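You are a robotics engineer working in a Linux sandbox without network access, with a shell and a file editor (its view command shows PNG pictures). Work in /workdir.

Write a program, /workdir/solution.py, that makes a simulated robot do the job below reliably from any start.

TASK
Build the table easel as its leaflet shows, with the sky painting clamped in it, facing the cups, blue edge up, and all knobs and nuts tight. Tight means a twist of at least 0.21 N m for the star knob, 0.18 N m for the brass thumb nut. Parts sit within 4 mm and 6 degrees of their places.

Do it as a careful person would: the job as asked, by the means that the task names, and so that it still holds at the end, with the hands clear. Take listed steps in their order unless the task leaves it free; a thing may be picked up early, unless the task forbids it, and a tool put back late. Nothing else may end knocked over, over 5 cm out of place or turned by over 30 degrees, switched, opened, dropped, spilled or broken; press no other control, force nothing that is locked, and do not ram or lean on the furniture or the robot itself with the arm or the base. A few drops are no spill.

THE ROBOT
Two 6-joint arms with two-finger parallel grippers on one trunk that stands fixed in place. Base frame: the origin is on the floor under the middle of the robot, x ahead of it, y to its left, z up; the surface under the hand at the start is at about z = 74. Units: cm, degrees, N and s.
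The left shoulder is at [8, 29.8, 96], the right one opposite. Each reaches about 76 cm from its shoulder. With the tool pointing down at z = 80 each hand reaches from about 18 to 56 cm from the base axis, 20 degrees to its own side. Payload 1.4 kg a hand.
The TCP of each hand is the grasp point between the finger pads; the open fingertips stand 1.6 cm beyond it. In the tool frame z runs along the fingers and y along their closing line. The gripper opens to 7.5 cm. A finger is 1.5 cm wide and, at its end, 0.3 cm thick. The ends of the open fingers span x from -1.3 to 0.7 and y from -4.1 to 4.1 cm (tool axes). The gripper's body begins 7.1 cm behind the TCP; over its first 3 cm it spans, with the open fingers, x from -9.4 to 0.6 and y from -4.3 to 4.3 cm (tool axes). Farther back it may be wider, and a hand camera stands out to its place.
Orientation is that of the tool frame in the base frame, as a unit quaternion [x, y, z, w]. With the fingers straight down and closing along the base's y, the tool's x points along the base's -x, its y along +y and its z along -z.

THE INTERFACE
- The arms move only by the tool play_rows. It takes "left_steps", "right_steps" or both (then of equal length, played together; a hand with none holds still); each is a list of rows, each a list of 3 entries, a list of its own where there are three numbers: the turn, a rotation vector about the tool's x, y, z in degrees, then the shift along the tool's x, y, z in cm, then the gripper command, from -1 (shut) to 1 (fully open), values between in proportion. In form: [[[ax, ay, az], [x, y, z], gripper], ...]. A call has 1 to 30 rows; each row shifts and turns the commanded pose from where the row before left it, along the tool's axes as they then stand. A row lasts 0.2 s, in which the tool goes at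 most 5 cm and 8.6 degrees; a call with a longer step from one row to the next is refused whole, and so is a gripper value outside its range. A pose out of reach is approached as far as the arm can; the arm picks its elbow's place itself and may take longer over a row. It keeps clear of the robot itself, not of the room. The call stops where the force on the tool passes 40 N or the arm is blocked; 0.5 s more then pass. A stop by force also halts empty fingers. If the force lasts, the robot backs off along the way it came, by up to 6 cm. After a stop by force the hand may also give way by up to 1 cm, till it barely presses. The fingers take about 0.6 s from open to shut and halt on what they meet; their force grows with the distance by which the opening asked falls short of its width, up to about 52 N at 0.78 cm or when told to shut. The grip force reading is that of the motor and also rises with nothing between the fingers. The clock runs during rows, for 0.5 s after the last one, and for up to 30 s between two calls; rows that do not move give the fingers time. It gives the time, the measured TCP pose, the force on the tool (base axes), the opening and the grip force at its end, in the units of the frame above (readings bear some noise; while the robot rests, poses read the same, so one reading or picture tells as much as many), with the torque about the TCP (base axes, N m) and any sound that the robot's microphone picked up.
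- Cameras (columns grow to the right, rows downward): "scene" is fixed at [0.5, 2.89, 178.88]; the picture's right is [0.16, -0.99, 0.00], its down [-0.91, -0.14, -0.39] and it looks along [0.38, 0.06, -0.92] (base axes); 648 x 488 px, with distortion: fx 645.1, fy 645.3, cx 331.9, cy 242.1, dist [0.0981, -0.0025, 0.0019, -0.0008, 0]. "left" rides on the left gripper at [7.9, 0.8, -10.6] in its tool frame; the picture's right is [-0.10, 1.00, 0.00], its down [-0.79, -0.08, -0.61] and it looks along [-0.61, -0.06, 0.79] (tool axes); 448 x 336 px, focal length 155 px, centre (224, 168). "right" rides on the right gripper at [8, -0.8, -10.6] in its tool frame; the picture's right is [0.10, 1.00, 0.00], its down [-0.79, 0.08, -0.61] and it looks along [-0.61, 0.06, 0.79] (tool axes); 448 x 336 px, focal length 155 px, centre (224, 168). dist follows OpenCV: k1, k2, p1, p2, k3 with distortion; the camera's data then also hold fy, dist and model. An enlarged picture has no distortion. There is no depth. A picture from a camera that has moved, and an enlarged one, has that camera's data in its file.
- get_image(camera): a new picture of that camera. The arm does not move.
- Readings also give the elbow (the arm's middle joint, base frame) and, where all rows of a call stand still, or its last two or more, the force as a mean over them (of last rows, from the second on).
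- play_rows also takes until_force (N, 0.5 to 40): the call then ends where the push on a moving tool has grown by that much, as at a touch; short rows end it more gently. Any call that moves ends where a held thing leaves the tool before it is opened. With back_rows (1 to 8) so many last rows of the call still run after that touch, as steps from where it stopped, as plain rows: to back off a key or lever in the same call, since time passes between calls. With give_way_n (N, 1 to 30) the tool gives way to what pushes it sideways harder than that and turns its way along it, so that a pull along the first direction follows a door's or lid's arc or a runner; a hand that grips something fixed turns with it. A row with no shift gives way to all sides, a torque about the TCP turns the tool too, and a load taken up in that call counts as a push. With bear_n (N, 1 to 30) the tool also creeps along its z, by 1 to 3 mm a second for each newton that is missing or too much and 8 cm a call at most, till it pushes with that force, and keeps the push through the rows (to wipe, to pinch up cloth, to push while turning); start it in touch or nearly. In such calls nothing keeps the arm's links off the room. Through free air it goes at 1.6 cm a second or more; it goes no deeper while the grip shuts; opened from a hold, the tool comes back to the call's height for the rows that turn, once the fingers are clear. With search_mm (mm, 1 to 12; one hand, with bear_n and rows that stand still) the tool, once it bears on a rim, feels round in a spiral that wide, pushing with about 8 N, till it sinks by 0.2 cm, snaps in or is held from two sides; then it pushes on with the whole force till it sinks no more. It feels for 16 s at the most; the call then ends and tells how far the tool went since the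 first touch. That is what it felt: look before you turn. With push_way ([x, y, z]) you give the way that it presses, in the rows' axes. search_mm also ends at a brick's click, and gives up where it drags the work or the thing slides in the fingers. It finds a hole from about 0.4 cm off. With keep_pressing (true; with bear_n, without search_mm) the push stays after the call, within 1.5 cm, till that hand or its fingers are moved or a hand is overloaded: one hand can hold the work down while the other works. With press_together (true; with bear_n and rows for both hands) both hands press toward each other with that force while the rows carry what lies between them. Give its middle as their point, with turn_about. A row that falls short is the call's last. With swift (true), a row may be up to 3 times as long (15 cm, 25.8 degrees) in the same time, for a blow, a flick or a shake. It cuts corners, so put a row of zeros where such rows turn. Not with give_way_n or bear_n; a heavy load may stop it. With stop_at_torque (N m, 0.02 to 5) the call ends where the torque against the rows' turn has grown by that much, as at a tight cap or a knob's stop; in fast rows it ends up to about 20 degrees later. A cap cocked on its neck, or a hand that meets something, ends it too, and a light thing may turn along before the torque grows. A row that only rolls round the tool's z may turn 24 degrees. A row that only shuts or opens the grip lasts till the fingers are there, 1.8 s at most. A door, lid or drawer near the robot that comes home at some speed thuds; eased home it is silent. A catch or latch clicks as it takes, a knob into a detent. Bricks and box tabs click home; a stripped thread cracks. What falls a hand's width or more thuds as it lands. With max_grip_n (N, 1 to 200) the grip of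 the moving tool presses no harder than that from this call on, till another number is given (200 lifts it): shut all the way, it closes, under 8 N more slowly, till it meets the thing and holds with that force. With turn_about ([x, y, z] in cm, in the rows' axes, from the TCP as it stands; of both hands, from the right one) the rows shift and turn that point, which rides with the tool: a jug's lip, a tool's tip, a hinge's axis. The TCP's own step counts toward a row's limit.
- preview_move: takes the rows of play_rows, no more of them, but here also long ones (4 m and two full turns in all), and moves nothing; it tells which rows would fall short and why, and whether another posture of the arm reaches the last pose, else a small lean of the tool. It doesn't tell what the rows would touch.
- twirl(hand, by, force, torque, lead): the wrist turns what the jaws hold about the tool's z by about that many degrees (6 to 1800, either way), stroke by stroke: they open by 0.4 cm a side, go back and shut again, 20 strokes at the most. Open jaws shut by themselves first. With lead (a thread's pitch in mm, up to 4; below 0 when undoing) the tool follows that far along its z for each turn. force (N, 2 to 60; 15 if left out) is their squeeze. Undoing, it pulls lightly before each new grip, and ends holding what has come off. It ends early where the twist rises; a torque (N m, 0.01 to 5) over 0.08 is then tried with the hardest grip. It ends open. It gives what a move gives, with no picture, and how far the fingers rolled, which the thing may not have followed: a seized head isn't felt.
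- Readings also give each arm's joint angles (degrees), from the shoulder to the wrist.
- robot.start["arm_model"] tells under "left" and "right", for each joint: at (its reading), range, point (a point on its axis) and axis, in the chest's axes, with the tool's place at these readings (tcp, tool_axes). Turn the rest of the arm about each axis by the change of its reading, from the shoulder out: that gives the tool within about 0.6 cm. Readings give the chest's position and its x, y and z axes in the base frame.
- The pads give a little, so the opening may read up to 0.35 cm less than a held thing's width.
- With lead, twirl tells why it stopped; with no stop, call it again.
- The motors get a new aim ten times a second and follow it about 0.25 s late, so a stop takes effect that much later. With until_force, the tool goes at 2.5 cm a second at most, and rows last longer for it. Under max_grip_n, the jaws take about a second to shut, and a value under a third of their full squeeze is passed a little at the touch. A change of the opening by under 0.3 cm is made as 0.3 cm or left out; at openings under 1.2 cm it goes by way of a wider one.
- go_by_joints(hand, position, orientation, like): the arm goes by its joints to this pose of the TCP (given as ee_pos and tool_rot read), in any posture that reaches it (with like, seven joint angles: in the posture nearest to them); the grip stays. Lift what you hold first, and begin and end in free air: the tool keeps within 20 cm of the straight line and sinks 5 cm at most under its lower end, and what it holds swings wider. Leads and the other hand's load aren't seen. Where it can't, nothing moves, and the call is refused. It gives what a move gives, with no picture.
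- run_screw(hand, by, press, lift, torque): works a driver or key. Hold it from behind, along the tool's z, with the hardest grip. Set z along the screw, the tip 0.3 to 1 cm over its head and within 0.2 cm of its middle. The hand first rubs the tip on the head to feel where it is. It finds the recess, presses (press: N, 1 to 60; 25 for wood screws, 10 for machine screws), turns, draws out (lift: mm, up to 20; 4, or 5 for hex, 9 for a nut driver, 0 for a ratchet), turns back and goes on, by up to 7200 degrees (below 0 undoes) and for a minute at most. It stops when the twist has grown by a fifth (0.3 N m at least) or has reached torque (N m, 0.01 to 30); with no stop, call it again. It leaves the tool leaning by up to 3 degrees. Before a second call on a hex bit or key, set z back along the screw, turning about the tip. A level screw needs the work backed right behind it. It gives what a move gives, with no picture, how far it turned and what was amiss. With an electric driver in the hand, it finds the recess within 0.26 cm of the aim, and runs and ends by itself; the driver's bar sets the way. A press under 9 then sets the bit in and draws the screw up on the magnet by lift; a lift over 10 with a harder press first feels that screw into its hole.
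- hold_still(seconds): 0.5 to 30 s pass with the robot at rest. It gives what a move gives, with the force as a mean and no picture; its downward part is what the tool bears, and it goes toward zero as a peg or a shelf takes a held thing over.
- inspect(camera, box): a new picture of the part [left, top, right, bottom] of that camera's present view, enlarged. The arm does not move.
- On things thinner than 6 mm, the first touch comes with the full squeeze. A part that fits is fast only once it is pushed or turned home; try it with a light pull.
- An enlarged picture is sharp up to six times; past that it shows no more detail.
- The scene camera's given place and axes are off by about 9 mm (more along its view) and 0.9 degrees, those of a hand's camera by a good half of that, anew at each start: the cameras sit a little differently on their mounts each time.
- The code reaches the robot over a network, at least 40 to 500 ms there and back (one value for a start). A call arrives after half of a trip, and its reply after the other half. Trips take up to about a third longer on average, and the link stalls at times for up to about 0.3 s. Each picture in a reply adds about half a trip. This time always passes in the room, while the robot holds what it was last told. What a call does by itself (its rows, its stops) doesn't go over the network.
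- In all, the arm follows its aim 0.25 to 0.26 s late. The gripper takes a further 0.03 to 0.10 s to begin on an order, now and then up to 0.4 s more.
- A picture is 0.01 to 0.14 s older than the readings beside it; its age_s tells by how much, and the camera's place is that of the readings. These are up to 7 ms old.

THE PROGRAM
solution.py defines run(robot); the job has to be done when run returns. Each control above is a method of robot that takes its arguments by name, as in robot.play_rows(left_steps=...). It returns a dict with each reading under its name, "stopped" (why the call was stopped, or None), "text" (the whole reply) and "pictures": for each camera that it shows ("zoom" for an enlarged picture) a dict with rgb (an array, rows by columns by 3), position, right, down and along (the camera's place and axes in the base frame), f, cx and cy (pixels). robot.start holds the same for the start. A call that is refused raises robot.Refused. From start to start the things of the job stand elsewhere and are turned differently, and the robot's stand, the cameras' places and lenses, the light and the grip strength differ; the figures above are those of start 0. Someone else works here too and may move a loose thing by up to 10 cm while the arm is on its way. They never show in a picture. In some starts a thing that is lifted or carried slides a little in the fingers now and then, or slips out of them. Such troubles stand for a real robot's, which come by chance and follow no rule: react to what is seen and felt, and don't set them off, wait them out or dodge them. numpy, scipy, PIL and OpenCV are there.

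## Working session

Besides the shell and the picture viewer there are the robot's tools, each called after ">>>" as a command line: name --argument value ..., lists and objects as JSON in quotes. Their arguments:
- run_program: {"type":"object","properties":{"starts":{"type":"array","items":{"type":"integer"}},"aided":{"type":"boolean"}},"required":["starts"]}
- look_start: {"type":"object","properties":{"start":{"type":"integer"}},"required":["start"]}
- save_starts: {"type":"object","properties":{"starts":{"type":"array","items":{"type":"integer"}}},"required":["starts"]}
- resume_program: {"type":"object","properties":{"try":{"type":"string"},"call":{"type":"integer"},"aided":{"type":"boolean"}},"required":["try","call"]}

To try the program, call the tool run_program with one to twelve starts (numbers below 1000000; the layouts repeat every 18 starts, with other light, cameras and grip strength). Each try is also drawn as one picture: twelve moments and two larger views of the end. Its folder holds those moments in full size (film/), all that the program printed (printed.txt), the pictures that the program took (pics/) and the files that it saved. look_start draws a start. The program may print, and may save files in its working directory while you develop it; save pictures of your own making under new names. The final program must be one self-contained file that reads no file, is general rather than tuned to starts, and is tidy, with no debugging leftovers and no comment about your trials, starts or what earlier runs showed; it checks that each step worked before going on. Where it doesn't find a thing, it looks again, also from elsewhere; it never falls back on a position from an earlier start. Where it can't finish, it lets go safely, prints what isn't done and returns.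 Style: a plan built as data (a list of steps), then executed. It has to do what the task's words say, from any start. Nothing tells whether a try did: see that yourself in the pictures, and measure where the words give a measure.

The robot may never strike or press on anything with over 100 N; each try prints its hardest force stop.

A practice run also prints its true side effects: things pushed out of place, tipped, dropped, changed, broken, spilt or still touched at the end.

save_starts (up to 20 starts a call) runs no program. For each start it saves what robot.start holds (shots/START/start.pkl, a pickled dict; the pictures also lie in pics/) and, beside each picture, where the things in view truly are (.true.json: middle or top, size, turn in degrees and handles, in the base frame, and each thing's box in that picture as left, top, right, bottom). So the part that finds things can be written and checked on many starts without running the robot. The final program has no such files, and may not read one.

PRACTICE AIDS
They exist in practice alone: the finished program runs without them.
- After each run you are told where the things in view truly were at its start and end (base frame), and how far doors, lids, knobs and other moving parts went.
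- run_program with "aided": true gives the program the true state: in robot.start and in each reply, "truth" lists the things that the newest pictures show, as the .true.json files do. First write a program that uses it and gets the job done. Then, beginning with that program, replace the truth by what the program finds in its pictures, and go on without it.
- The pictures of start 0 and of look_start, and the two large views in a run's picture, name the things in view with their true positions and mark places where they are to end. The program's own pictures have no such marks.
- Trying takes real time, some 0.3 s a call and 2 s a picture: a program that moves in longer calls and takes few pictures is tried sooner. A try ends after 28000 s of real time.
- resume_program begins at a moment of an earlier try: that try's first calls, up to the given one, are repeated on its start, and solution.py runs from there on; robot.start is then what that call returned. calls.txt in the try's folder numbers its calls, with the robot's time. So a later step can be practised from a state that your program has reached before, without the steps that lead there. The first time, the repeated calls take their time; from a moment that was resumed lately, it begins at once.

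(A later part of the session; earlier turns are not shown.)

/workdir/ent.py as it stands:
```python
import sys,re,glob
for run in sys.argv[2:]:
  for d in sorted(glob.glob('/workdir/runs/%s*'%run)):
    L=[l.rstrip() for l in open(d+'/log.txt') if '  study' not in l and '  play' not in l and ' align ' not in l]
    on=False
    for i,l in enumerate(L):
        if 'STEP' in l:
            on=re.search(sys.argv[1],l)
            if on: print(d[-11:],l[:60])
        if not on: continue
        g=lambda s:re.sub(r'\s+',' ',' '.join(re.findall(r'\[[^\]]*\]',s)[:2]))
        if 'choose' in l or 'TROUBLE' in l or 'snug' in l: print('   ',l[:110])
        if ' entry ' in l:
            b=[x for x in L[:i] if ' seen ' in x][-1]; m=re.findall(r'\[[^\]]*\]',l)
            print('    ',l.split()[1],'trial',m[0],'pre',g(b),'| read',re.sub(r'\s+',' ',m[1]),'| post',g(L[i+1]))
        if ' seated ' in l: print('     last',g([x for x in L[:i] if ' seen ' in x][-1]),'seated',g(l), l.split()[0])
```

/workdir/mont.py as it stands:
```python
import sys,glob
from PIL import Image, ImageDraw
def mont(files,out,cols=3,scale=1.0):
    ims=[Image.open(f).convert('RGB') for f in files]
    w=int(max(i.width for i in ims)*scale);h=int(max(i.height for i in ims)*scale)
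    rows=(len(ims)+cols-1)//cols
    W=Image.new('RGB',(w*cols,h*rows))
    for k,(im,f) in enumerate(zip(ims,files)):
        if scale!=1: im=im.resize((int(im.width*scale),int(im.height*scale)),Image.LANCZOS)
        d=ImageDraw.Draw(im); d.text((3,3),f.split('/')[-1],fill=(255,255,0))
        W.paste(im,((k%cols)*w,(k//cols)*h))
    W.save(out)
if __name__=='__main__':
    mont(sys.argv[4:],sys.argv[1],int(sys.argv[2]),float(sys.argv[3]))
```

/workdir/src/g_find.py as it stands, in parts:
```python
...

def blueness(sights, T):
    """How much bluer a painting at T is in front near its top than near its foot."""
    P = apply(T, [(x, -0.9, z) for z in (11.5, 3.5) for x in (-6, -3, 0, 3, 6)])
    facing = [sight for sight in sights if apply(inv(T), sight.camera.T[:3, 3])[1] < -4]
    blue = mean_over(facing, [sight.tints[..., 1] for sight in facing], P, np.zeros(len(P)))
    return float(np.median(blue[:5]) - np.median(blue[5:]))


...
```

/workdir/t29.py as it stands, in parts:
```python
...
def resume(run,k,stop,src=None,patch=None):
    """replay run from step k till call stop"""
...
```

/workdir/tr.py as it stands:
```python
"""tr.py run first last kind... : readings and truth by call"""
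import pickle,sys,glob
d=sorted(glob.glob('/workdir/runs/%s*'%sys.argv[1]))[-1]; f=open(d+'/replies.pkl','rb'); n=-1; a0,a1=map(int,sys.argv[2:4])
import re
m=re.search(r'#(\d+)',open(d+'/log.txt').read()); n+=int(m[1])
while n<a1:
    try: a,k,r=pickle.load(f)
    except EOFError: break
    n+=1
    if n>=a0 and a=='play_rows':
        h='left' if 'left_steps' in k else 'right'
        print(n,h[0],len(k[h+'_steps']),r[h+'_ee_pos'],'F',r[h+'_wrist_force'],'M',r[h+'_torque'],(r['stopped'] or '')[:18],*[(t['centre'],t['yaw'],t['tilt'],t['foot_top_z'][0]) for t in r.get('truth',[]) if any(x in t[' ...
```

```bash
cd /workdir; grep -E "painting" runs/041_start129/log.txt | grep -vE "study" | cut -c1-150 | head -24; python tr.py 041_start129 464 468 "sky painting" | cut -c1-200 | tail -6; grep -E "#(46[5-9]|47[0-9]) " runs/041_start129/log.txt | grep -E "study|seek" | cut -c1-200; grep -E "#(105[0-9]|106[0-9]) " runs/041_start133/log.txt | grep -vE "play" | cut -c1-260
```

```text
   8 #8 find painting 1.16 [ 53.6 -11.2  74.8] [ -0.   -0.  -95.4]
  70 #29 find painting 1.15 [ 54.56 -11.09  74.8 ] [ -0.   -0.  -95.1]
 407 #200 shift painting right 8 [27.  6. 74.] [  -0.   -0. -120.]
 941 #464 place [38. 14. 74.] [  0.   0. -50.] 54.2 82.7 [ 5.7  4.1  5.6  5.6  2.3  1.1 12.2  2.3 11.5  1.9  2.9  1.8] ['painting']
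 941 #464 place [40. 14. 74.] [  0.   0. -60.] 55.6 85.2 [ 4.2 12.   7.4 16.4  1.5  1.7 13.1  3.3] ['painting']
 941 #464 place [38. 10. 74.] [  0.   0. -50.] 65.1 89.7 [ 5.9  2.5  5.5 16.2  2.4 20.5] ['painting', 'clamp']
 941 #464 place [36. 12. 74.] [  0.   0. -60.] 65.8 89.5 [ 5.4  1.7  6.2 17.1  1.8 20.6] ['painting', 'nut']
 941 #464 place [40. 10. 74.] [  0.   0. -60.] 66.5 85.4 [ 5.   1.4  7.  16.3  1.4  1.7 12.8  3.2] ['painting', 'clamp']
 941 #464 place [42. 12. 74.] [  0.   0. -50.] 67.0 83.2 [ 5.6  2.1  5.9 16.2  1.3  1.5 12.4] ['painting', 'clamp']
 941 #464 place [42.  8. 74.] [  0.   0. -50.] 67.7 83.7 [ 5.8  2.4  5.6 16.2  1.2  1.6 12.4] ['painting', 'clamp']
 941 #464 shift painting right 6 [ 30. -18.  74.] [  -0.   -0. -150.]
 979 #467 TROUBLE face_easel the painting is not where it was
 986 #474 again painting 1.11 [26.8  6.  74.8] [ 0.   0.  59.9] [26.89  5.97 74.  ] [  -0.    -0.  -120.1]
 986 #474 place [38. 14. 74.] [  0.   0. -50.] 60.3 88.2 [ 5.7  4.1  5.6  5.6  2.3  6.5 12.2  2.3 11.5  1.9  2.9  1.8] ['painting']
 986 #474 place [38. 10. 74.] [  0.   0. -50.] 71.3 89.9 [ 5.9  2.5  5.5 16.2  2.4  6.5 12.   2.2] ['painting', 'clamp']
 986 #474 place [36. 18. 74.] [  0.   0. -50.] 71.6 92.4 [ 5.6 12.6  5.8  6.5  2.6  6.5  2.1  2.4 11.6] ['upright', 'painting']
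 986 #474 place [38. 12. 74.] [  0.   0. -60.] 71.7 90.3 [ 5.1  1.4  6.8 16.4  1.5  6.8 12.7  2.9] ['painting', 'clamp']
 986 #474 place [42. 12. 74.] [  0.   0. -50.] 73.1 88.7 [ 5.6  2.1  5.9 16.2  1.3  6.9 12.4] ['painting', 'clamp']
 986 #474 place [38. 16. 74.] [  0.   0. -60.] 73.3 88.2 [ 4.2 12.4  7.4  5.9  1.6  6.9 13.1] ['upright', 'painting']
 986 #474 place [42.  8. 74.] [  0.   0. -50.] 73.8 89.1 [ 5.8  2.4  5.6 16.2  1.2  7.1 12.4] ['painting', 'clamp']
 986 #474 place [38. 14. 74.] [  0.   0. -70.] 74.1 98.9 [ 3.  12.4  6.8 16.6  2.6  7.4 13.4] ['painting', 'nut']
 986 #474 place [42.  6. 74.] [  0.   0. -60.] 75.4 90.9 [ 5.3  1.6  6.7 16.2  1.3  7.8 13.1] ['painting', 'clamp']
 986 #474 shift painting right 0 [ 30. -18.  74.] [ 0.  0. 30.]
1024 #477 seek painting 0.48186528497409326 0.531578947368421
465 r 1 [7.17, -59.8, 107.45] F [1.1, -2.5, 1.4] M [-0.01, -0.04, 0.04]  ([27.2, 6.3, 80.5], -120.0, 0, 74.0)
466 r 30 [27.15, 5.31, 91.2] F [-2.7, -4.9, -1.0] M [-0.03, 0.0, 0.03]  ([27.2, 6.3, 80.5], -120.0, 0, 74.0)
468 r 30 [7.55, -60.11, 107.24] F [-0.4, -1.3, -1.1] M [-0.03, 0.0, 0.01]  ([27.2, 6.3, 80.5], -120.0, 0, 74.0)
 979 #467   study 171 base 0.93/138 beam 0.91/125 ledge 0.47/45 clamp 1.00/135 upright 0.78/46 upright 0.78/59 rail 0.94/53 painting 0.67/185 knob 0.80/15 knob 0.79/34 nut 0.80/25 peg 0.70/20 nut 0.55
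 986 #474   study 172 base 0.78/1402 beam 0.98/980 ledge 0.94/940 clamp 0.98/865 upright 0.95/784 upright 0.94/767 rail 1.00/492 painting 0.99/614 cup 0.66/201 cup 0.71/214 knob 0.78/186 knob 0.73/180
1024 #477   study 173 base 0.95/135 beam 0.96/122 ledge 0.52/48 clamp 1.00/134 upright 0.88/48 upright 0.71/55 rail 0.91/53 painting 0.47/189 knob 0.87/15 knob 0.79/33 nut 0.83/24 peg 0.67/18 nut 0.62
1024 #477   study 174 base 0.94/136 beam 0.95/122 ledge 0.52/48 clamp 1.00/134 upright 0.88/48 upright 0.71/55 rail 0.92/52 painting 0.52/186 knob 0.80/15 knob 0.82/33 nut 0.83/24 peg 0.72/18 nut 0.68
1024 #477 seek painting 0.48186528497409326 0.531578947368421
2364 #1053   study 298 base 0.71/28 nut 0.91/159 robot 1.00/82 robot 0.99/89
2364 #1053 align [-0.06 -0.26  0.03] [-0.3  0.2  0.2]
2378 #1058 TROUBLE mount the nut is not where it was
2383 #1065   study 299 base 0.65/835 beam 0.65/98 ledge 0.71/717 clamp 0.78/833 upright 0.69/78 upright 0.87/30 rail 0.97/823 painting 0.79/156 cup 0.69/179 cup 0.70/132 knob 0.24/50 nut 0.76/119 nut 0.67/257
2383 #1065 again nut 0.87 [40.8 29.2 74. ] [0. 0. 0.] [51.14 37.48 74.  ] [  0.1  -0.2 -14.8]
2383 #1065 choose nut 2.3 left 2
2397 #1069   study 300 base 0.76/319 beam 0.96/249 ledge 0.41/163 upright 0.84/38 painting 0.12/68 knob 0.74/87 nut 0.10/158 peg 0.62/24 robot 0.94/49 robot 1.00/49
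2397 #1069   study 301 base 0.78/321 beam 0.96/249 ledge 0.54/166 upright 0.80/40 painting 0.11/64 knob 0.71/87 nut 0.14/158 peg 0.62/24 robot 0.94/49 robot 1.00/49
2397 #1069 seek nut 0.10429447852760736 0.10429447852760736
2397 #1069 TROUBLE mount the nut is not where it was
```

```bash
cd /workdir; cat > t44.py <<'EOF'
from t29 import *
def patch(G):
    note=G['note']
    G['note']=lambda what,*a:(print(what,*a) if what in('try','again') else None)
    bl=G['blueness']
    def b(s,T): v=bl(s,T); print('   blue',round(v,2)); return v
    G['blueness']=b
G=resume('041_start129',7,475,patch=patch)
EOF
python t44.py; python mont.py tmp/a.png 2 1 runs/041_start129/v171.jpg runs/041_start133/v298.jpg runs/041_start133/v300.jpg; python tr.py 041_start133 1052 1060 "brass thumb nut" | cut -c1-220
```

```text
   blue 0.17
try painting 0.83 1.11 [26.8  6.  74.8] [ 0.   0.  59.9]
   blue 0.0
try painting 0.83 0.94 [26.8  6.  74.8] [  -0.    -0.  -120.1]
   blue 0.1
try painting 0.83 1.04 [26.8  6.  74. ] [ 0.   0.  59.9]
   blue 0.0
try painting 0.83 0.94 [26.8  6.  74. ] [  -0.    -0.  -120.1]
again painting 1.11 [26.8  6.  74.8] [ 0.   0.  59.9] [26.89  5.97 74.  ] [  -0.    -0.  -120.1]
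1054 l 10 [50.04, 37.42, 75.95] F [-0.6, -0.7, -1.6] M [0.02, -0.04, 0.0]  ([50.6, 37.7, 74.7], 54.0, 0, 74.0) ([33.2, 25.8, 101.7], 52.0, 0, 101.0)
1055 l 10 [50.35, 37.44, 76.05] F [0.7, 0.2, -1.2] M [0.02, -0.01, 0.03]  ([50.6, 37.7, 74.7], 54.0, 0, 74.0) ([33.2, 25.8, 101.7], 52.0, 0, 101.0)
1056 l 14 [50.27, 37.4, 74.63] F [-1.2, -0.3, -1.5] M [0.02, 0.0, -0.01]  ([50.6, 37.7, 74.7], 54.0, 0, 74.0) ([33.2, 25.8, 101.7], 52.0, 0, 101.0)
1057 l 1 [50.22, 37.38, 74.59] F [1.3, 0.0, 0.7] M [-0.03, 0.07, -0.03]  ([50.6, 37.7, 74.8], 54.0, 0, 74.0) ([33.2, 25.8, 101.7], 52.0, 0, 101.0)
1058 l 7 [50.11, 37.39, 77.9] F [-0.6, -0.8, -2.6] M [0.01, -0.06, 0.03] stopped in row 5 ( ([50.4, 37.6, 74.7], 61.0, 0, 74.0) ([33.2, 25.8, 101.7], 52.0, 0, 101.0)
1059 l 21 [7.12, 58.87, 107.09] F [-0.3, -0.8, -3.3] M [0.09, 0.0, -0.06]  ([50.4, 37.6, 74.7], 61.0, 0, 74.0) ([33.2, 25.8, 101.7], 52.0, 0, 101.0)
```

View /workdir/tmp/a.png

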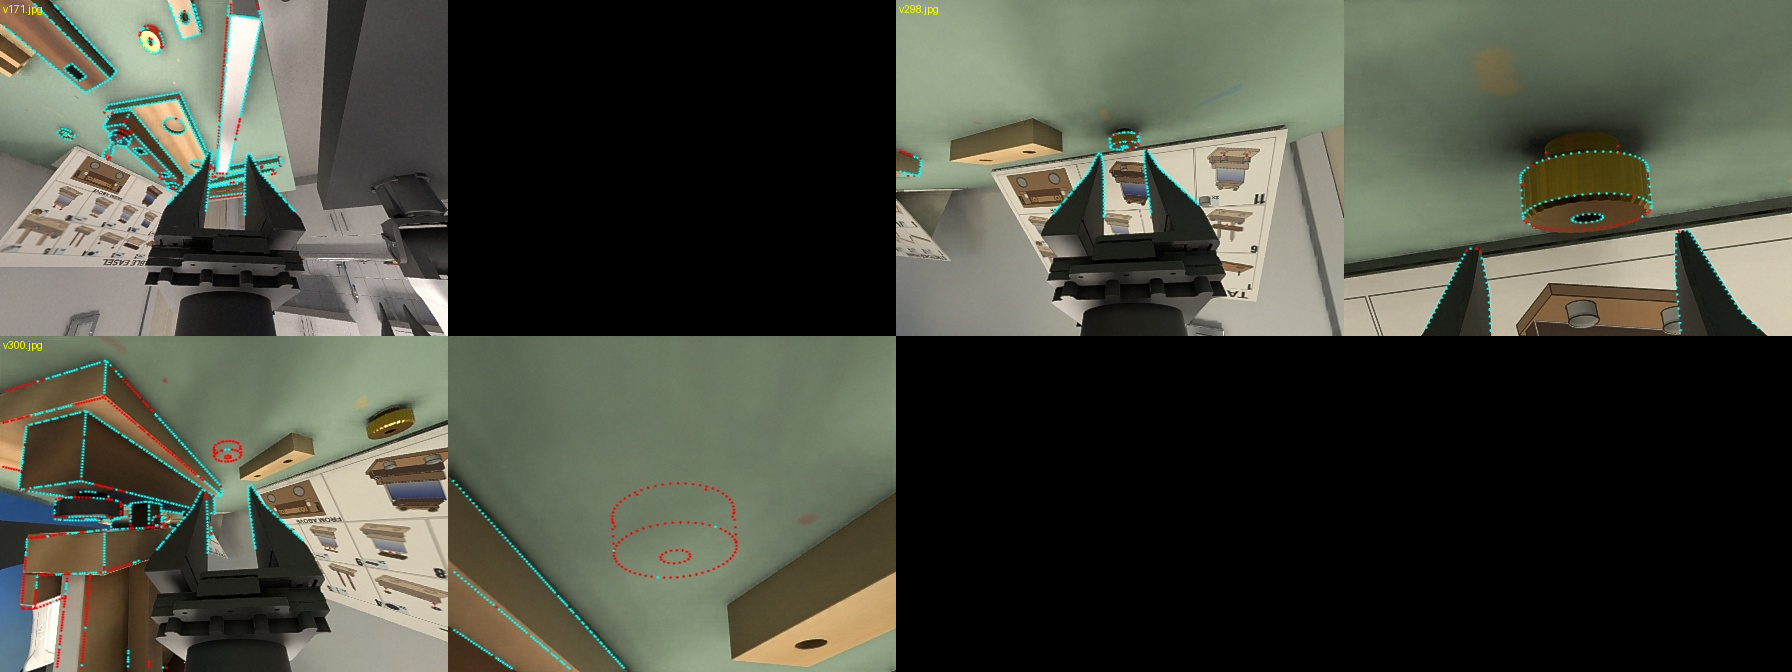

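```bash
cd /workdir; python tr.py 041_start132 346 364 "top clamp" | cut -c1-170; python tr.py 041_start132 995 999 "top clamp" | cut -c1-170; echo; python tr.py 041_start136 1258 1274 "dipper cup" | cut -c1-200;  python tr.py 041_start131 422 426 "easel upright" | cut -c1-200; python tr.py 041_start131 756 760 "head rail" | cut -c1-200
```

```text
346 l 7 [44.23, 1.38, 85.91] F [-2.1, 1.9, -1.1] M [0.01, -0.03, -0.02]  ([59.1, -4.1, 75.1], -88.0, 0, 74.0)
347 l 29 [5.45, 60.79, 107.85] F [0.9, 3.4, 2.1] M [0.03, 0.02, 0.05]  ([59.1, -4.1, 75.1], -88.0, 0, 74.0)
348 r 1 [7.07, -59.98, 107.94] F [1.2, -0.5, 0.8] M [-0.02, -0.03, -0.02]  ([59.1, -4.1, 75.1], -88.0, 0, 74.0)
349 r 30 [62.82, -8.06, 80.38] F [-6.4, -3.0, 1.6] M [0.0, 0.07, -0.01]  ([59.1, -4.1, 75.1], -88.0, 0, 74.0)
350 r 2 [62.21, -4.81, 79.57] F [-6.6, -4.3, 2.2] M [0.03, -0.04, -0.04]  ([59.1, -4.1, 75.1], -88.0, 0, 74.0)
352 r 14 [63.06, -4.25, 76.85] F [-0.1, -0.7, -1.1] M [0.0, -0.03, 0.0]  ([59.1, -4.1, 75.1], -88.0, 0, 74.0)
353 r 10 [62.71, -4.48, 76.88] F [3.0, 1.3, -2.6] M [0.0, 0.01, -0.01]  ([59.1, -4.1, 75.1], -88.0, 0, 74.0)
354 r 10 [63.21, -4.16, 77.64] F [0.6, 0.6, 2.0] M [-0.02, 0.03, -0.02]  ([59.1, -4.1, 75.1], -88.0, 0, 74.0)
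355 r 1 [63.21, -4.16, 77.63] F [-0.1, -0.6, 0.8] M [-0.02, 0.0, -0.02]  ([59.1, -4.1, 75.1], -88.0, 0, 74.0)
356 r 1 [61.66, -4.99, 78.68] F [6.2, 2.9, -1.7] M [-0.02, 0.05, -0.04]  ([59.1, -4.1, 75.1], -88.0, 0, 74.0)
358 r 14 [62.77, -4.29, 76.81] F [6.0, 2.3, -1.1] M [0.0, 0.03, 0.03]  ([59.1, -4.1, 75.1], -88.0, 0, 74.0)
359 r 10 [63.22, -4.3, 77.44] F [-4.5, -2.8, 1.3] M [0.02, -0.05, 0.01]  ([59.1, -4.1, 75.1], -88.0, 0, 74.0)
360 r 10 [63.11, -4.45, 77.13] F [2.8, 0.6, -0.3] M [0.01, -0.01, 0.03]  ([59.1, -4.1, 75.1], -88.0, 0, 74.0)
362 r 10 [62.75, -4.48, 76.87] F [3.7, 2.2, -0.9] M [-0.03, 0.01, -0.01]  ([59.1, -4.1, 75.1], -88.0, 0, 74.0)
363 r 10 [63.19, -4.01, 77.37] F [0.4, 0.2, 0.2] M [0.0, -0.01, 0.03]  ([59.1, -4.1, 75.1], -88.0, 0, 74.0)
364 r 10 [62.74, -4.19, 77.05] F [3.3, 1.9, -0.7] M [-0.02, -0.03, 0.03]  ([59.1, -4.1, 75.1], -88.0, 0, 74.0)
995 r 14 [56.94, -4.57, 78.17] F [0.6, 0.0, 0.5] M [0.0, -0.01, 0.03]  ([56.3, -4.2, 75.1], -89.0, 0, 74.0)
996 r 10 [57.05, -4.83, 77.89] F [-1.0, -0.2, 0.1] M [0.01, 0.0, 0.0]  ([56.3, -4.2, 75.1], -89.0, 0, 74.0)
997 r 10 [56.78, -4.7, 78.03] F [-0.5, -0.6, 0.3] M [0.02, 0.01, -0.01]  ([56.3, -4.2, 75.1], -89.0, 0, 74.0)
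999 r 30 [65.0, -26.65, 110.17] F [7.1, -0.9, 3.7] M [0.04, 0.0, 0.06]  ([56.3, -4.2, 75.1], -89.0, 0, 74.0)

1258 r 1 [43.19, -1.64, 103.36] F [5.9, 1.6, 3.9] M [-0.05, 0.13, 0.04]  ([25.3, -28.6, 75.7], -157.0, 0, 74.0) ([35.1, -32.1, 75.7], -5.0, 0, 74.0)
1259 r 30 [43.16, -1.65, 103.43] F [-5.9, -2.0, -4.2] M [0.11, -0.04, -0.07] stopped in row 4 ( ([25.3, -28.6, 75.7], -157.0, 0, 74.0) ([35.1, -32.1, 75.7], -5.0, 0, 74.0)
1260 r 1 [43.17, -1.66, 103.43] F [-0.2, 0.2, 0.0] M [-0.02, 0.04, 0.01]  ([25.3, -28.6, 75.7], -157.0, 0, 74.0) ([35.1, -32.1, 75.7], -5.0, 0, 74.0)
1261 r 1 [43.35, -1.74, 103.4] F [-3.5, -1.0, -0.6] M [-0.06, -0.03, -0.03]  ([25.3, -28.6, 75.7], -157.0, 0, 74.0) ([35.1, -32.1, 75.7], -5.0, 0, 74.0)
1263 r 7 [44.56, -1.06, 108.03] F [-6.6, -1.4, -5.4] M [0.22, -0.45, -0.02]  ([25.3, -28.6, 75.7], -157.0, 0, 74.0) ([35.1, -32.1, 75.7], -5.0, 0, 74.0)
1264 r 1 [44.74, -1.02, 108.04] F [2.9, 1.9, 2.0] M [-0.01, -0.05, -0.01]  ([25.3, -28.6, 75.7], -157.0, 0, 74.0) ([35.1, -32.1, 75.7], -5.0, 0, 74.0)
1265 r 30 [34.6, -31.45, 88.26] F [-0.6, -0.1, 2.3] M [0.0, 0.05, -0.04]  ([25.3, -28.6, 75.7], -157.0, 0, 74.0) ([35.1, -32.1, 75.7], -5.0, 0, 74.0)
1266 r 3 [33.04, -31.9, 82.08] F [-0.7, 0.6, 2.6] M [0.03, 0.01, -0.03]  ([25.3, -28.6, 75.7], -157.0, 0, 74.0) ([35.1, -32.1, 75.7], -5.0, 0, 74.0)
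1269 r 14 [32.77, -31.98, 79.49] F [0.9, 1.5, -1.6] M [0.02, 0.02, 0.01]  ([25.3, -28.6, 75.7], -157.0, 0, 74.0) ([35.1, -32.1, 75.7], -5.0, 0, 74.0)
1270 r 5 [33.04, -32.15, 81.99] F [-1.6, -0.6, 0.4] M [-0.02, -0.07, -0.06]  ([25.3, -28.6, 75.7], -157.0, 0, 74.0) ([35.1, -32.1, 75.7], -5.0, 0, 74.0)
1271 r 19 [5.61, -61.73, 108.69] F [1.1, -2.7, 2.1] M [0.0, 0.02, -0.02]  ([25.3, -28.6, 75.7], -157.0, 0, 74.0) ([35.1, -32.1, 75.7], -5.0, 0, 74.0)
1272 l 1 [5.66, 59.95, 107.29] F [-0.5, 0.4, -0.1] M [-0.01, 0.01, -0.01]  ([25.3, -28.6, 75.7], -157.0, 0, 74.0) ([35.1, -32.1, 75.7], -5.0, 0, 74.0)
1273 l 30 [45.16, -5.27, 107.8] F [0.4, -0.5, 0.4] M [0.03, 0.06, 0.03]  ([25.3, -28.6, 75.7], -157.0, 0, 74.0) ([35.1, -32.1, 75.7], -5.0, 0, 74.0)
1274 l 18 [25.53, -28.09, 81.62] F [-2.5, 5.5, 0.6] M [0.07, 0.04, -0.02]  ([25.3, -28.6, 75.7], -157.0, 0, 74.0) ([35.1, -32.1, 75.7], -5.0, 0, 74.0)
423 l 15 [24.99, -0.72, 75.79] F [-1.2, 3.1, 4.2] M [-0.08, 0.02, 0.03]  ([24.6, -4.2, 74.9], 165.0, 90, 74.0) ([44.5, 29.5, 74.9], -87.0, 90, 74.0)
424 l 1 [24.92, -0.61, 75.83] F [-0.7, 2.0, 3.8] M [-0.23, 0.04, 0.03]  ([24.5, -4.2, 74.9], 165.0, 90, 74.0) ([44.5, 29.5, 74.9], -87.0, 90, 74.0)
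425 l 7 [24.98, -0.47, 80.09] F [0.5, -1.0, -0.8] M [-0.01, 0.02, -0.01] stopped in row 7 ( ([23.9, -3.4, 74.9], 161.0, 90, 74.0) ([44.5, 29.5, 74.9], -87.0, 90, 74.0)
426 l 30 [6.39, 61.21, 108.12] F [-0.5, 3.0, 2.7] M [0.0, -0.01, -0.09]  ([23.9, -3.4, 74.9], 161.0, 90, 74.0) ([44.5, 29.5, 74.9], -87.0, 90, 74.0)
757 l 1 [41.82, 16.14, 102.89] F [-2.9, 0.8, -1.1] M [0.01, -0.03, 0.01]  ([27.4, -18.7, 74.6], -111.0, 0, 74.0)
758 l 30 [27.18, -18.36, 81.07] F [-0.7, -0.4, 2.0] M [0.07, 0.04, 0.04]  ([27.4, -18.7, 74.6], -111.0, 0, 74.0)
760 l 30 [56.03, 30.92, 117.8] F [2.1, -0.1, 0.4] M [0.0, -0.09, 0.01]  ([27.4, -18.7, 74.6], -111.0, 0, 74.0)
```

```bash
cd /workdir; python ent.py "knob|nut|peg|upright|cup|ledge|clamp|rail|beam|painting" 041_start129 041_start131 041_start132 041_start133 041_start136 041_start127 2>&1 | tail -30 | cut -c1-200; for s in 129 131 132 133 136 127; do echo -n "$s: "; awk '/STEP/{if(n)printf "%s:%d ",name,n; n=0; name=$6$7} /entry/{n++} END{print ""}' runs/041_start$s/log.txt; done; grep -h " seated " runs/041_start*/log.txt | sed -E 's/^ *[0-9]+ #[0-9]+ seated ([a-z ]+) \[.*\] \[[^]]*\] ([0-9.]+) .*/\1 \2/' | awk '$NF<0.7' | cut -c1-40 | tr '\n' ';'
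```

```text
    1009 #446 choose upright 8.0 left 2
     #479 trial [-0.12 -0.07] pre [0.03 0.01 4.01] [-0. -0.1 0.1] | read [0.02 0.02 3. ] | post [0.06 0.15 3.01] [ 0.3 -0. -0.3]
     last [-0.04 0.08 1.92] [-0.1 0.8 -0.1] seated [-0.02 0.01 0.02] [-0.3 -0.3 -0.2] 1098
41_start127 1098 #491 STEP 12 mount right peg cpu 153 real 1181
    1098 #491 choose peg 2.9 left 0
     #521 trial [0. 0.] pre [0. 0.04 2.93] [-0. -0.1 0.1] | read [0.04 0.09 1.66] | post [0.07 0.04 1.78] [-0.1 -0.7 -0.1]
     last [0.01 0.02 0.14] [-0.3 0.3 -0.5] seated [-0.01 0.03 0.01] [ 0.5 -0.2 90. ] 1187
41_start127 1187 #537 STEP 13 mount left peg cpu 164 real 1311
    1187 #537 choose peg 6.0 left 7
     #576 trial [0. 0.] pre [-0.11 0.04 2.94] [-0. 0.2 -0. ] | read [-0.06 0.03 2. ] | post [-0.1 0.04 2.13] [-0.2 -0.2 -0.3]
     last [ 0.01 0.02 -0.01] [ 0.1 -0.2 -0.2] seated [ 0.02 -0.1 0.03] [ -0.6 -0.5 -90. ] 1293
41_start127 1293 #592 STEP 14 mount ledge cpu 173 real 1414
    1335 #610 choose ledge 1.2 left 2
     #635 trial [0. 0.] pre [ 0.09 0.04 20.71] [-0. 0.1 0.4] | read [ 0.13 -0.17 16.47] | post [ 0.1 -0.09 16.43] [-0.2 0.1 0.1]
     last [ 0.17 0.07 -0.33] [-0.8 0.8 0.1] seated [ 0.03 0.03 -0.09] [ 0.6 0.2 -0.1] 1423
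41_start127 1423 #659 STEP 15 mount painting cpu 180 real 1570
    1423 #659 choose painting 7.9 left 14
    1432 #663 TROUBLE mount the painting is not where it was
    1442 #671 choose painting 7.1 left 14
     #698 trial [0. 0.] pre [ 0.05 -0.04 2.12] [-0.1 0.1 -0.2] | read [ 0.04 -0.07 0.92] | post [ 0.02 -0.07 0.89] [ 0.1 -0. -0.2]
     last [ 0.27 0.08 -0.02] [ 0.4 -0.5 -0.1] seated [0.13 0.01 0.09] [ 2.2 0.1 -0.2] 1517
41_start127 1517 #707 STEP 16 mount top clamp cpu 189 real 1686
    1517 #707 TROUBLE mount no hand can bring the clamp to its seat
    1517 #707 TROUBLE mount no hand can bring the clamp to its seat
    1517 #707 TROUBLE mount no hand can bring the clamp to its seat
    1517 #707 TROUBLE mount no hand can bring the clamp to its seat
    1517 #707 TROUBLE mount no hand can bring the clamp to its seat
    1517 #707 TROUBLE mount no hand can bring the clamp to its seat
    1517 #707 TROUBLE mount no hand can bring the clamp to its seat
    1517 #707 TROUBLE mount no hand can bring the clamp to its seat
129: footbeam:1 leftknob:1 rightknob:1 rightupright:1 leftupright:1 rightpeg:1 leftpeg:1 ledgecpu:1 paintingcpu:1 topclamp:1 headrail:1 leftnut:1 rightnut:1 leftcup:1 rightcup:1 
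131: footbeam:1 leftknob:1 rightknob:1 rightupright:1 leftupright:2 rightpeg:1 leftpeg:1 ledgecpu:1 paintingcpu:1 topclamp:1 headrail:1 leftnut:1 rightnut:7 leftcup:1 rightcup:1 
132: footbeam:1 leftknob:1 rightknob:1 rightupright:6 leftupright:12 rightpeg:1 leftpeg:1 ledgecpu:1 paintingcpu:1 topclamp:1 headrail:1 leftnut:1 rightnut:1 leftcup:2 rightcup:1 
133: footbeam:1 leftknob:1 rightknob:1 rightupright:2 leftupright:1 rightpeg:1 leftpeg:1 ledgecpu:1 paintingcpu:1 topclamp:1 headrail:1 leftnut:6 rightnut:2 leftcup:1 rightcup:2 
136: footbeam:1 leftknob:5 rightknob:1 rightupright:1 leftupright:4 rightpeg:1 leftpeg:1 ledgecpu:1 paintingcpu:1 topclamp:1 headrail:1 leftnut:5 rightnut:1 leftcup:1 rightcup:1 
127: footbeam:1 leftknob:1 rightknob:1 rightupright:1 leftupright:1 rightpeg:1 leftpeg:1 ledgecpu:1 paintingcpu:1 
left upright 0.5686274509803921;painting 0.6174863387978142;left upright 0.6875;foot beam 0.6777777777777777;right upright 0.4375;right upright 0.6458333333333334;left upright 0.42;left upright 0.607843137254902;right upright 0.6666666666666666;right upright 0.696969696969697;left upright 0.673469387755102;right peg 0.6911764705882353;
```

```bash
cd /workdir; grep -E "#(126[5-9]|1270) " runs/041_start136/log.txt | cut -c1-330; python ent.py "upright" 041_start132 041_start136 | cut -c1-170;  python ent.py "nut" 041_start131 041_start133 041_start136 | grep -v TROUBLE | cut -c1-170
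```

```text
2324 #1265   play r 30  [ 34.6  -31.45  88.26] F [-0.6, -0.1, 2.3] M [0.0, 0.05, -0.04] gap 5.75 
2326 #1266   play r 3  [ 33.04 -31.9   82.08] F [-0.7, 0.6, 2.6] M [0.03, 0.01, -0.03] gap 5.75 
2326 #1268   study 340 cup 0.93/104 cup 0.92/250 robot 1.00/50 robot 1.00/50
2329 #1269   play r 14  [ 32.77 -31.98  79.49] F [0.9, 1.5, -1.6] M [0.02, 0.02, 0.01] gap 5.75 
2331 #1270   play r 5  [ 33.04 -32.15  81.99] F [-1.6, -0.6, 0.4] M [-0.02, -0.07, -0.06] gap 5.75 
2331 #1270 TROUBLE mount the right hand was stopped
2331 #1270 choose cup 3.6 left 2
41_start132  911 #443 STEP 10 mount right upright cpu 167 real 1038
     911 #443 choose upright 0.9 left 1
     #475 trial [-0.1 -0.1] pre [-0.03 0.12 4.03] [ 0.1 -0.2 0. ] | read [0.27 0.43 3.46] | post [0.39 0.28 3.5 ] [ 0.9 -1.2 0.3]
     #488 trial [-0.1 -0.1] pre [0.04 0.04 3.91] [-0. -0. -0.2] | read [0.15 0.38 3.43] | post [0.25 0.28 3.53] [ 1.1 -1.1 0.4]
     #506 trial [-0.1  -0.21] pre [-0.02 0.13 3.91] [ 0.1 -0. 0.1] | read [0.4 0.33 3.42] | post [0.46 0.28 3.56] [ 1.4 -1.4 0.3]
     #523 trial [-0.1   0.01] pre [ 0.05 -0.06 3.99] [ 0.2 0.2 -0. ] | read [0.46 0.51 3.46] | post [0.51 0.51 3.61] [ 1.6 -1.1 0.3]
     #532 trial [-0.   -0.15] pre [ 0.06 -0.03 3.93] [ 0.1 0.1 -0.1] | read [0.64 0.5 3.53] | post [0.59 0.52 3.62] [ 1.3 -1.6 0.7]
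     #552 trial [-0.2  -0.04] pre [-0.08 0.11 4.08] [ 0. -0.2 0.2] | read [ 0.11 -0.03 2.68] | post [0.01 0.09 2.71] [ 0.1 -0.3 0. ]
     last [-0.19 0.04 1.86] [-0.3 0.7 0.1] seated [-0.01 0.01 0.01] [ 0.2 -0.8 -0.3] 1101
     last [-0.19 0.04 1.86] [-0.3 0.7 0.1] seated [-0.12 0.06 0.12] [ 0.4 -0.3 -0.3] 1101
41_start132 1101 #566 STEP 11 mount left upright cpu 182 real 1283
    1101 #566 choose upright 0.9 left 1
     #589 trial [-0.08 -0.11] pre [-0.16 -0.08 3.93] [-0.2 0.5 0. ] | read [0.53 0.6 3.47] | post [0.55 0.67 3.61] [ 2. -1.8 0.7]
     #599 trial [-0.08 -0.11] pre [-0.06 0.02 3.95] [-0.2 0.2 -0. ] | read [0.43 0.64 3.55] | post [0.48 0.65 3.61] [ 1.1 -1.5 0.3]
     #617 trial [-0.08 -0.22] pre [ 0.08 -0.05 3.89] [0.1 0.1 0. ] | read [0.26 0.65 3.5 ] | post [0.29 0.65 3.62] [ 1.5 -1. 0.5]
     #628 trial [-0.08 -0.  ] pre [-0. 0.01 4.04] [ 0.1 0.2 -0. ] | read [-0.01 0.41 3.32] | post [-0.04 0.15 3.4 ] [-0.1 -0.2 0.6]
     #642 trial [ 0.01 -0.17] pre [ 0.01 -0.02 3.94] [ 0. -0.2 0. ] | read [0.61 0.69 3.53] | post [0.73 0.62 3.59] [ 1.9 -1.5 0.5]
     #653 trial [-0.18 -0.06] pre [-0.11 -0.02 3.92] [-0.1 0.3 -0. ] | read [0.33 0.7 3.52] | post [0.46 0.62 3.55] [ 1.7 -1.8 0.2]
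     #673 trial [-0.18 -0.17] pre [ 0.07 -0.1 4.05] [-0. 0.3 -0.3] | read [0.57 0.35 3.42] | post [0.6 0.35 3.56] [ 1.6 -1.8 0.1]
     #690 trial [ 0.01 -0.06] pre [0.01 0.13 4.05] [ 0.2 -0.2 0.1] | read [0.48 0.67 3.53] | post [0.44 0.72 3.56] [ 1.7 -1.6 0.6]
     #706 trial [ 0.02 -0.29] pre [ 0.14 -0.1 3.93] [ 0.1 0.2 -0. ] | read [0.36 0.42 3.47] | post [0.29 0.53 3.56] [ 1.4 -1.7 0.3]
     #722 trial [-0.18  0.06] pre [ 0.11 -0.04 4.03] [ 0. -0.1 -0.2] | read [0.5 0.47 3.51] | post [0.47 0.49 3.55] [ 1.2 -1.7 0.6]
     #735 trial [ 0.12 -0.11] pre [0.07 0.02 4.02] [ 0.3 -0.4 0.1] | read [0.61 0.58 3.56] | post [0.58 0.61 3.57] [ 1.6 -1.7 0.4]
     #752 trial [-0.28 -0.11] pre [ 0.01 -0.1 3.94] [-0.3 0.4 -0. ] | read [0.26 0.14 2.92] | post [0.13 0.21 2.93] [ 0.5 -0.7 0.2]
     last [-0.17 0.12 2.04] [ 0.7 -0.1 0.4] seated [-0.04 -0. 0.01] [-0.6 -0.6 -0.1] 1406
     last [-0.17 0.12 2.04] [ 0.7 -0.1 0.4] seated [-0.1 0. 0.14] [-0.4 -0.2 -0.2] 1406
41_start136  925 #468 STEP 10 mount right upright cpu 159 real 1055
     925 #468 choose upright 1.1 left 1
     #501 trial [-0.11 -0.09] pre [0.08 0.01 3.94] [ 0. -0. -0.1] | read [ 0.25 -0.02 2.85] | post [0.2 0.07 2.9 ] [ 0.3 -0.6 -0.1]
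     last [ 0.08 -0.02 1.92] [-0.2 0.2 -0.5] seated [0.01 0.02 0.04] [-0. 0.3 -3.2] 1007
41_start136 1007 #513 STEP 11 mount left upright cpu 164 real 1131
    1007 #513 choose upright 1.1 left 1
     #548 trial [-0.1 -0.1] pre [0.03 0.05 4.07] [ 0.3 -0.2 -0. ] | read [0.08 0.5 3.38] | post [0.24 0.39 3.42] [ 0.7 -0.1 0.4]
     #564 trial [-0.1 -0.1] pre [ 0. -0.01 3.91] [ 0.2 0.1 -0.2] | read [0.15 0.35 3.22] | post [0.15 0.34 3.27] [ 0.9 -0.6 0.2]
     #577 trial [-0.1  -0.21] pre [-0.1 0.03 3.96] [0.1 0. 0. ] | read [0.42 0.43 3.44] | post [0.55 0.36 3.55] [ 1.1 -1.2 0.6]
     #594 trial [-0.1   0.01] pre [0.09 0.11 4.01] [ 0.2 -0.2 0.1] | read [0.21 0.17 3.14] | post [0.16 0.21 3.19] [ 0.4 -0.6 0.1]
     last [0.08 0.23 1.87] [ 0.1 -0.2 -0.2] seated [0.02 0.01 0. ] [ 0.3 0.2 -0.3] 1156
41_start131 1677 #805 STEP 18 mount left nut cpu 225 real 1897
    1677 #805 choose nut 0.6 left 1
     #832 trial [-0.09 -0.08] pre [-0.01 0.07 1.73] [-0. -0. 0.3] | read [0.08 0.05 0.71] | post [0.1 0.01 0.73] [-0.1 -1.4 0.3]
     last [0.1 0.01 0.73] [-0.1 -1.4 0.3] seated [-0.01 -0. 0.69] [-0.1 -0.7 45. ] 1736
41_start131 1736 #840 STEP 19 tighten left nut cpu 231 real 1971
41_start131 1963 #951 STEP 20 mount right nut cpu 240 real 2305
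    1963 #951 choose nut 1.7 right 2
     #984 trial [ 0.03 -0.12] pre [-0.08 -0.04 1.67] [-0.2 0.6 -0.4] | read [ 0.6 -0.04 1.32] | post [ 0.15 -0.11 1.46] [-0.1 -1.6 -0.3]
     #1004 trial [ 0.03 -0.12] pre [0.11 0.05 1.91] [ 0.2 0.1 -0. ] | read [ 0.64 -0.02 1.33] | post [ 0.72 -0.02 1.41] [-0.1 -2.1 0.1]
     #1021 trial [ 0.03 -0.23] pre [0.09 0.13 1.73] [-0.2 0.1 0.1] | read [ 0.52 -0.04 1.4 ] | post [0.29 0.03 1.42] [-0.1 -1.8 -0. ]
     #1040 trial [ 0.03 -0.01] pre [0.17 0.07 2.21] [ 0.1 -0.2 0.1] | read [0.54 0.04 1.4 ] | post [ 0.53 -0.15 1.43] [-0.2 -2.1 -0.1]
     #1058 trial [ 0.13 -0.17] pre [-0.04 -0.05 1.83] [ 0. -0. -0.1] | read [ 0.49 -0.03 1.35] | post [0.41 0.02 1.44] [-0.1 -1.6 -0.4]
     #1074 trial [-0.06 -0.06] pre [-0.01 0.03 1.76] [ 0.1 0.1 -0. ] | read [0.68 0.08 1.36] | post [0.49 0.06 1.46] [-0.1 -2.4 -0.2]
     #1092 trial [-0.06 -0.17] pre [-0.07 0.12 1.98] [-0. 0.1 0.3] | read [ 0.18 -0.1 0.78] | post [-0.15 -0.09 0.81] [-0.3 -1. -0.2]
     last [-0.3 0. 0.81] [-0.3 -0.3 -0.2] seated [ 0.02 -0.01 0.73] [ 0.9 -1.6 105. ] 2213
41_start131 2213 #1104 STEP 21 tighten right nut cpu 264 real 2685
41_start133 1866 #806 STEP 18 mount left nut cpu 258 real 2075
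    1866 #806 choose nut 0.8 left 1
     #834 trial [-0.09 -0.08] pre [-0.06 -0. 1.73] [0.1 0.2 0.5] | read [0.9 0.03 1.41] | post [ 0.36 -0.09 1.51] [ 0. -2.9 0.8]
     #849 trial [-0.09 -0.08] pre [0.31 0.04 1.61] [ 0. 0. -0.2] | read [0.84 0.2 1.38] | post [0.47 0.05 1.47] [-0.1 -3. 0.6]
     #864 trial [-0.09 -0.19] pre [-0.02 -0.09 1.68] [-0.1 0.4 -0.1] | read [0.87 0.13 1.37] | post [0.36 0.15 1.46] [ 0.3 -2.9 0.9]
     #881 trial [-0.09  0.03] pre [-0.01 -0.03 1.66] [-0.2 0.4 -0.2] | read [0.81 0.22 1.34] | post [0.45 0.03 1.42] [ 0.2 -1.7 0.6]
     #899 trial [ 0.01 -0.14] pre [0.26 0.01 1.72] [-0. 0.4 0. ] | read [0.76 0.07 1.33] | post [ 0.52 -0.23 1.38] [ 0.3 -2.5 0.6]
     #914 trial [-0.18 -0.03] pre [-0. 0.06 1.61] [-0.4 0.3 -0. ] | read [0.11 0.03 0.76] | post [-0.09 -0.09 0.78] [ 0.2 -0.2 0.2]
     last [-0.09 -0.09 0.78] [ 0.2 -0.2 0.2] seated [0.01 0.04 0.67] [ 0.8 -0.7 45.1] 2085
41_start133 2085 #922 STEP 19 tighten left nut cpu 289 real 2412
41_start133 2342 #1044 STEP 20 mount right nut cpu 301 real 2738
    2342 #1044 choose nut 1.4 left 2
    2383 #1065 choose nut 2.3 left 2
    2406 #1076 choose nut 2.6 left 2
    2427 #1087 choose nut 2.7 left 2
    2449 #1098 choose nut 2.8 left 2
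    2470 #1109 choose nut 2.8 left 2
    2492 #1120 choose nut 1.4 left 2
     #1150 trial [-0.1  -0.07] pre [ 0.05 -0.01 1.74] [ 0.2 -0.2 -0. ] | read [0.61 0.27 1.25] | post [0.46 0.12 1.32] [ 0.5 -1.9 0.1]
     #1167 trial [-0.1  -0.07] pre [-0.04 0. 1.62] [0.1 0.2 0.2] | read [-0.02 0.13 0.71] | post [ 0.01 -0. 0.71] [-0. -1.5 0.1]
     last [ 0.01 -0. 0.71] [-0. -1.5 0.1] seated [-0.06 -0.03 0.7 ] [ 0.6 -0.4 30. ] 2598
41_start133 2598 #1175 STEP 21 tighten right nut cpu 347 real 3016
41_start136 1669 #884 STEP 18 mount left nut cpu 220 real 1929
    1669 #884 choose nut 0.5 left 1
     #919 trial [-0.08 -0.08] pre [ 0.01 -0.08 1.63] [ 0. -0.1 0.2] | read [ 0.56 -0.04 1.2 ] | post [ 0.34 -0.06 1.31] [ 0.1 -1.9 0.4]
     #938 trial [-0.08 -0.08] pre [ 0.1 -0.04 1.75] [-0. 0.2 -0.1] | read [0.75 0.04 1.17] | post [ 0.63 -0.05 1.32] [ 0.1 -2.4 0.1]
     #952 trial [-0.08 -0.19] pre [0.08 0.05 1.71] [-0. -0. 0.] | read [0.5 0.03 1.2 ] | post [ 0.31 -0.08 1.32] [ 0.3 -1.9 0.5]
     #969 trial [-0.08  0.03] pre [ 0.05 -0. 1.67] [-0.2 0.1 0.1] | read [ 0.61 -0.03 1.15] | post [ 0.43 -0.04 1.3 ] [ 0.3 -2.2 0.3]
     #988 trial [ 0.01 -0.14] pre [ 0.08 -0.12 1.74] [-0. 0. -0.6] | read [0. 0.06 0.7 ] | post [0.06 0.12 0.71] [ 0.2 -0.4 0.1]
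     last [0.06 0.12 0.71] [ 0.2 -0.4 0.1] seated [0.04 0.02 0.66] [ 0.1 -0. 45. ] 1832
41_start136 1832 #996 STEP 19 tighten left nut cpu 246 real 2174
41_start136 2034 #1103 STEP 20 mount right nut cpu 254 real 2464
    2034 #1103 choose nut 0.7 left 1
     #1138 trial [-0.09 -0.07] pre [-0.01 -0.04 1.74] [-0.1 0.1 -0.1] | read [0.08 0.08 0.69] | post [ 0.2 -0.02 0.65] [ 0. -1.3 0.1]
     last [ 0.2 -0.02 0.65] [ 0. -1.3 0.1] seated [0.02 0.02 0.66] [ 0.4 -0.6 45. ] 2094
41_start136 2094 #1146 STEP 21 tighten right nut cpu 262 real 2536
```

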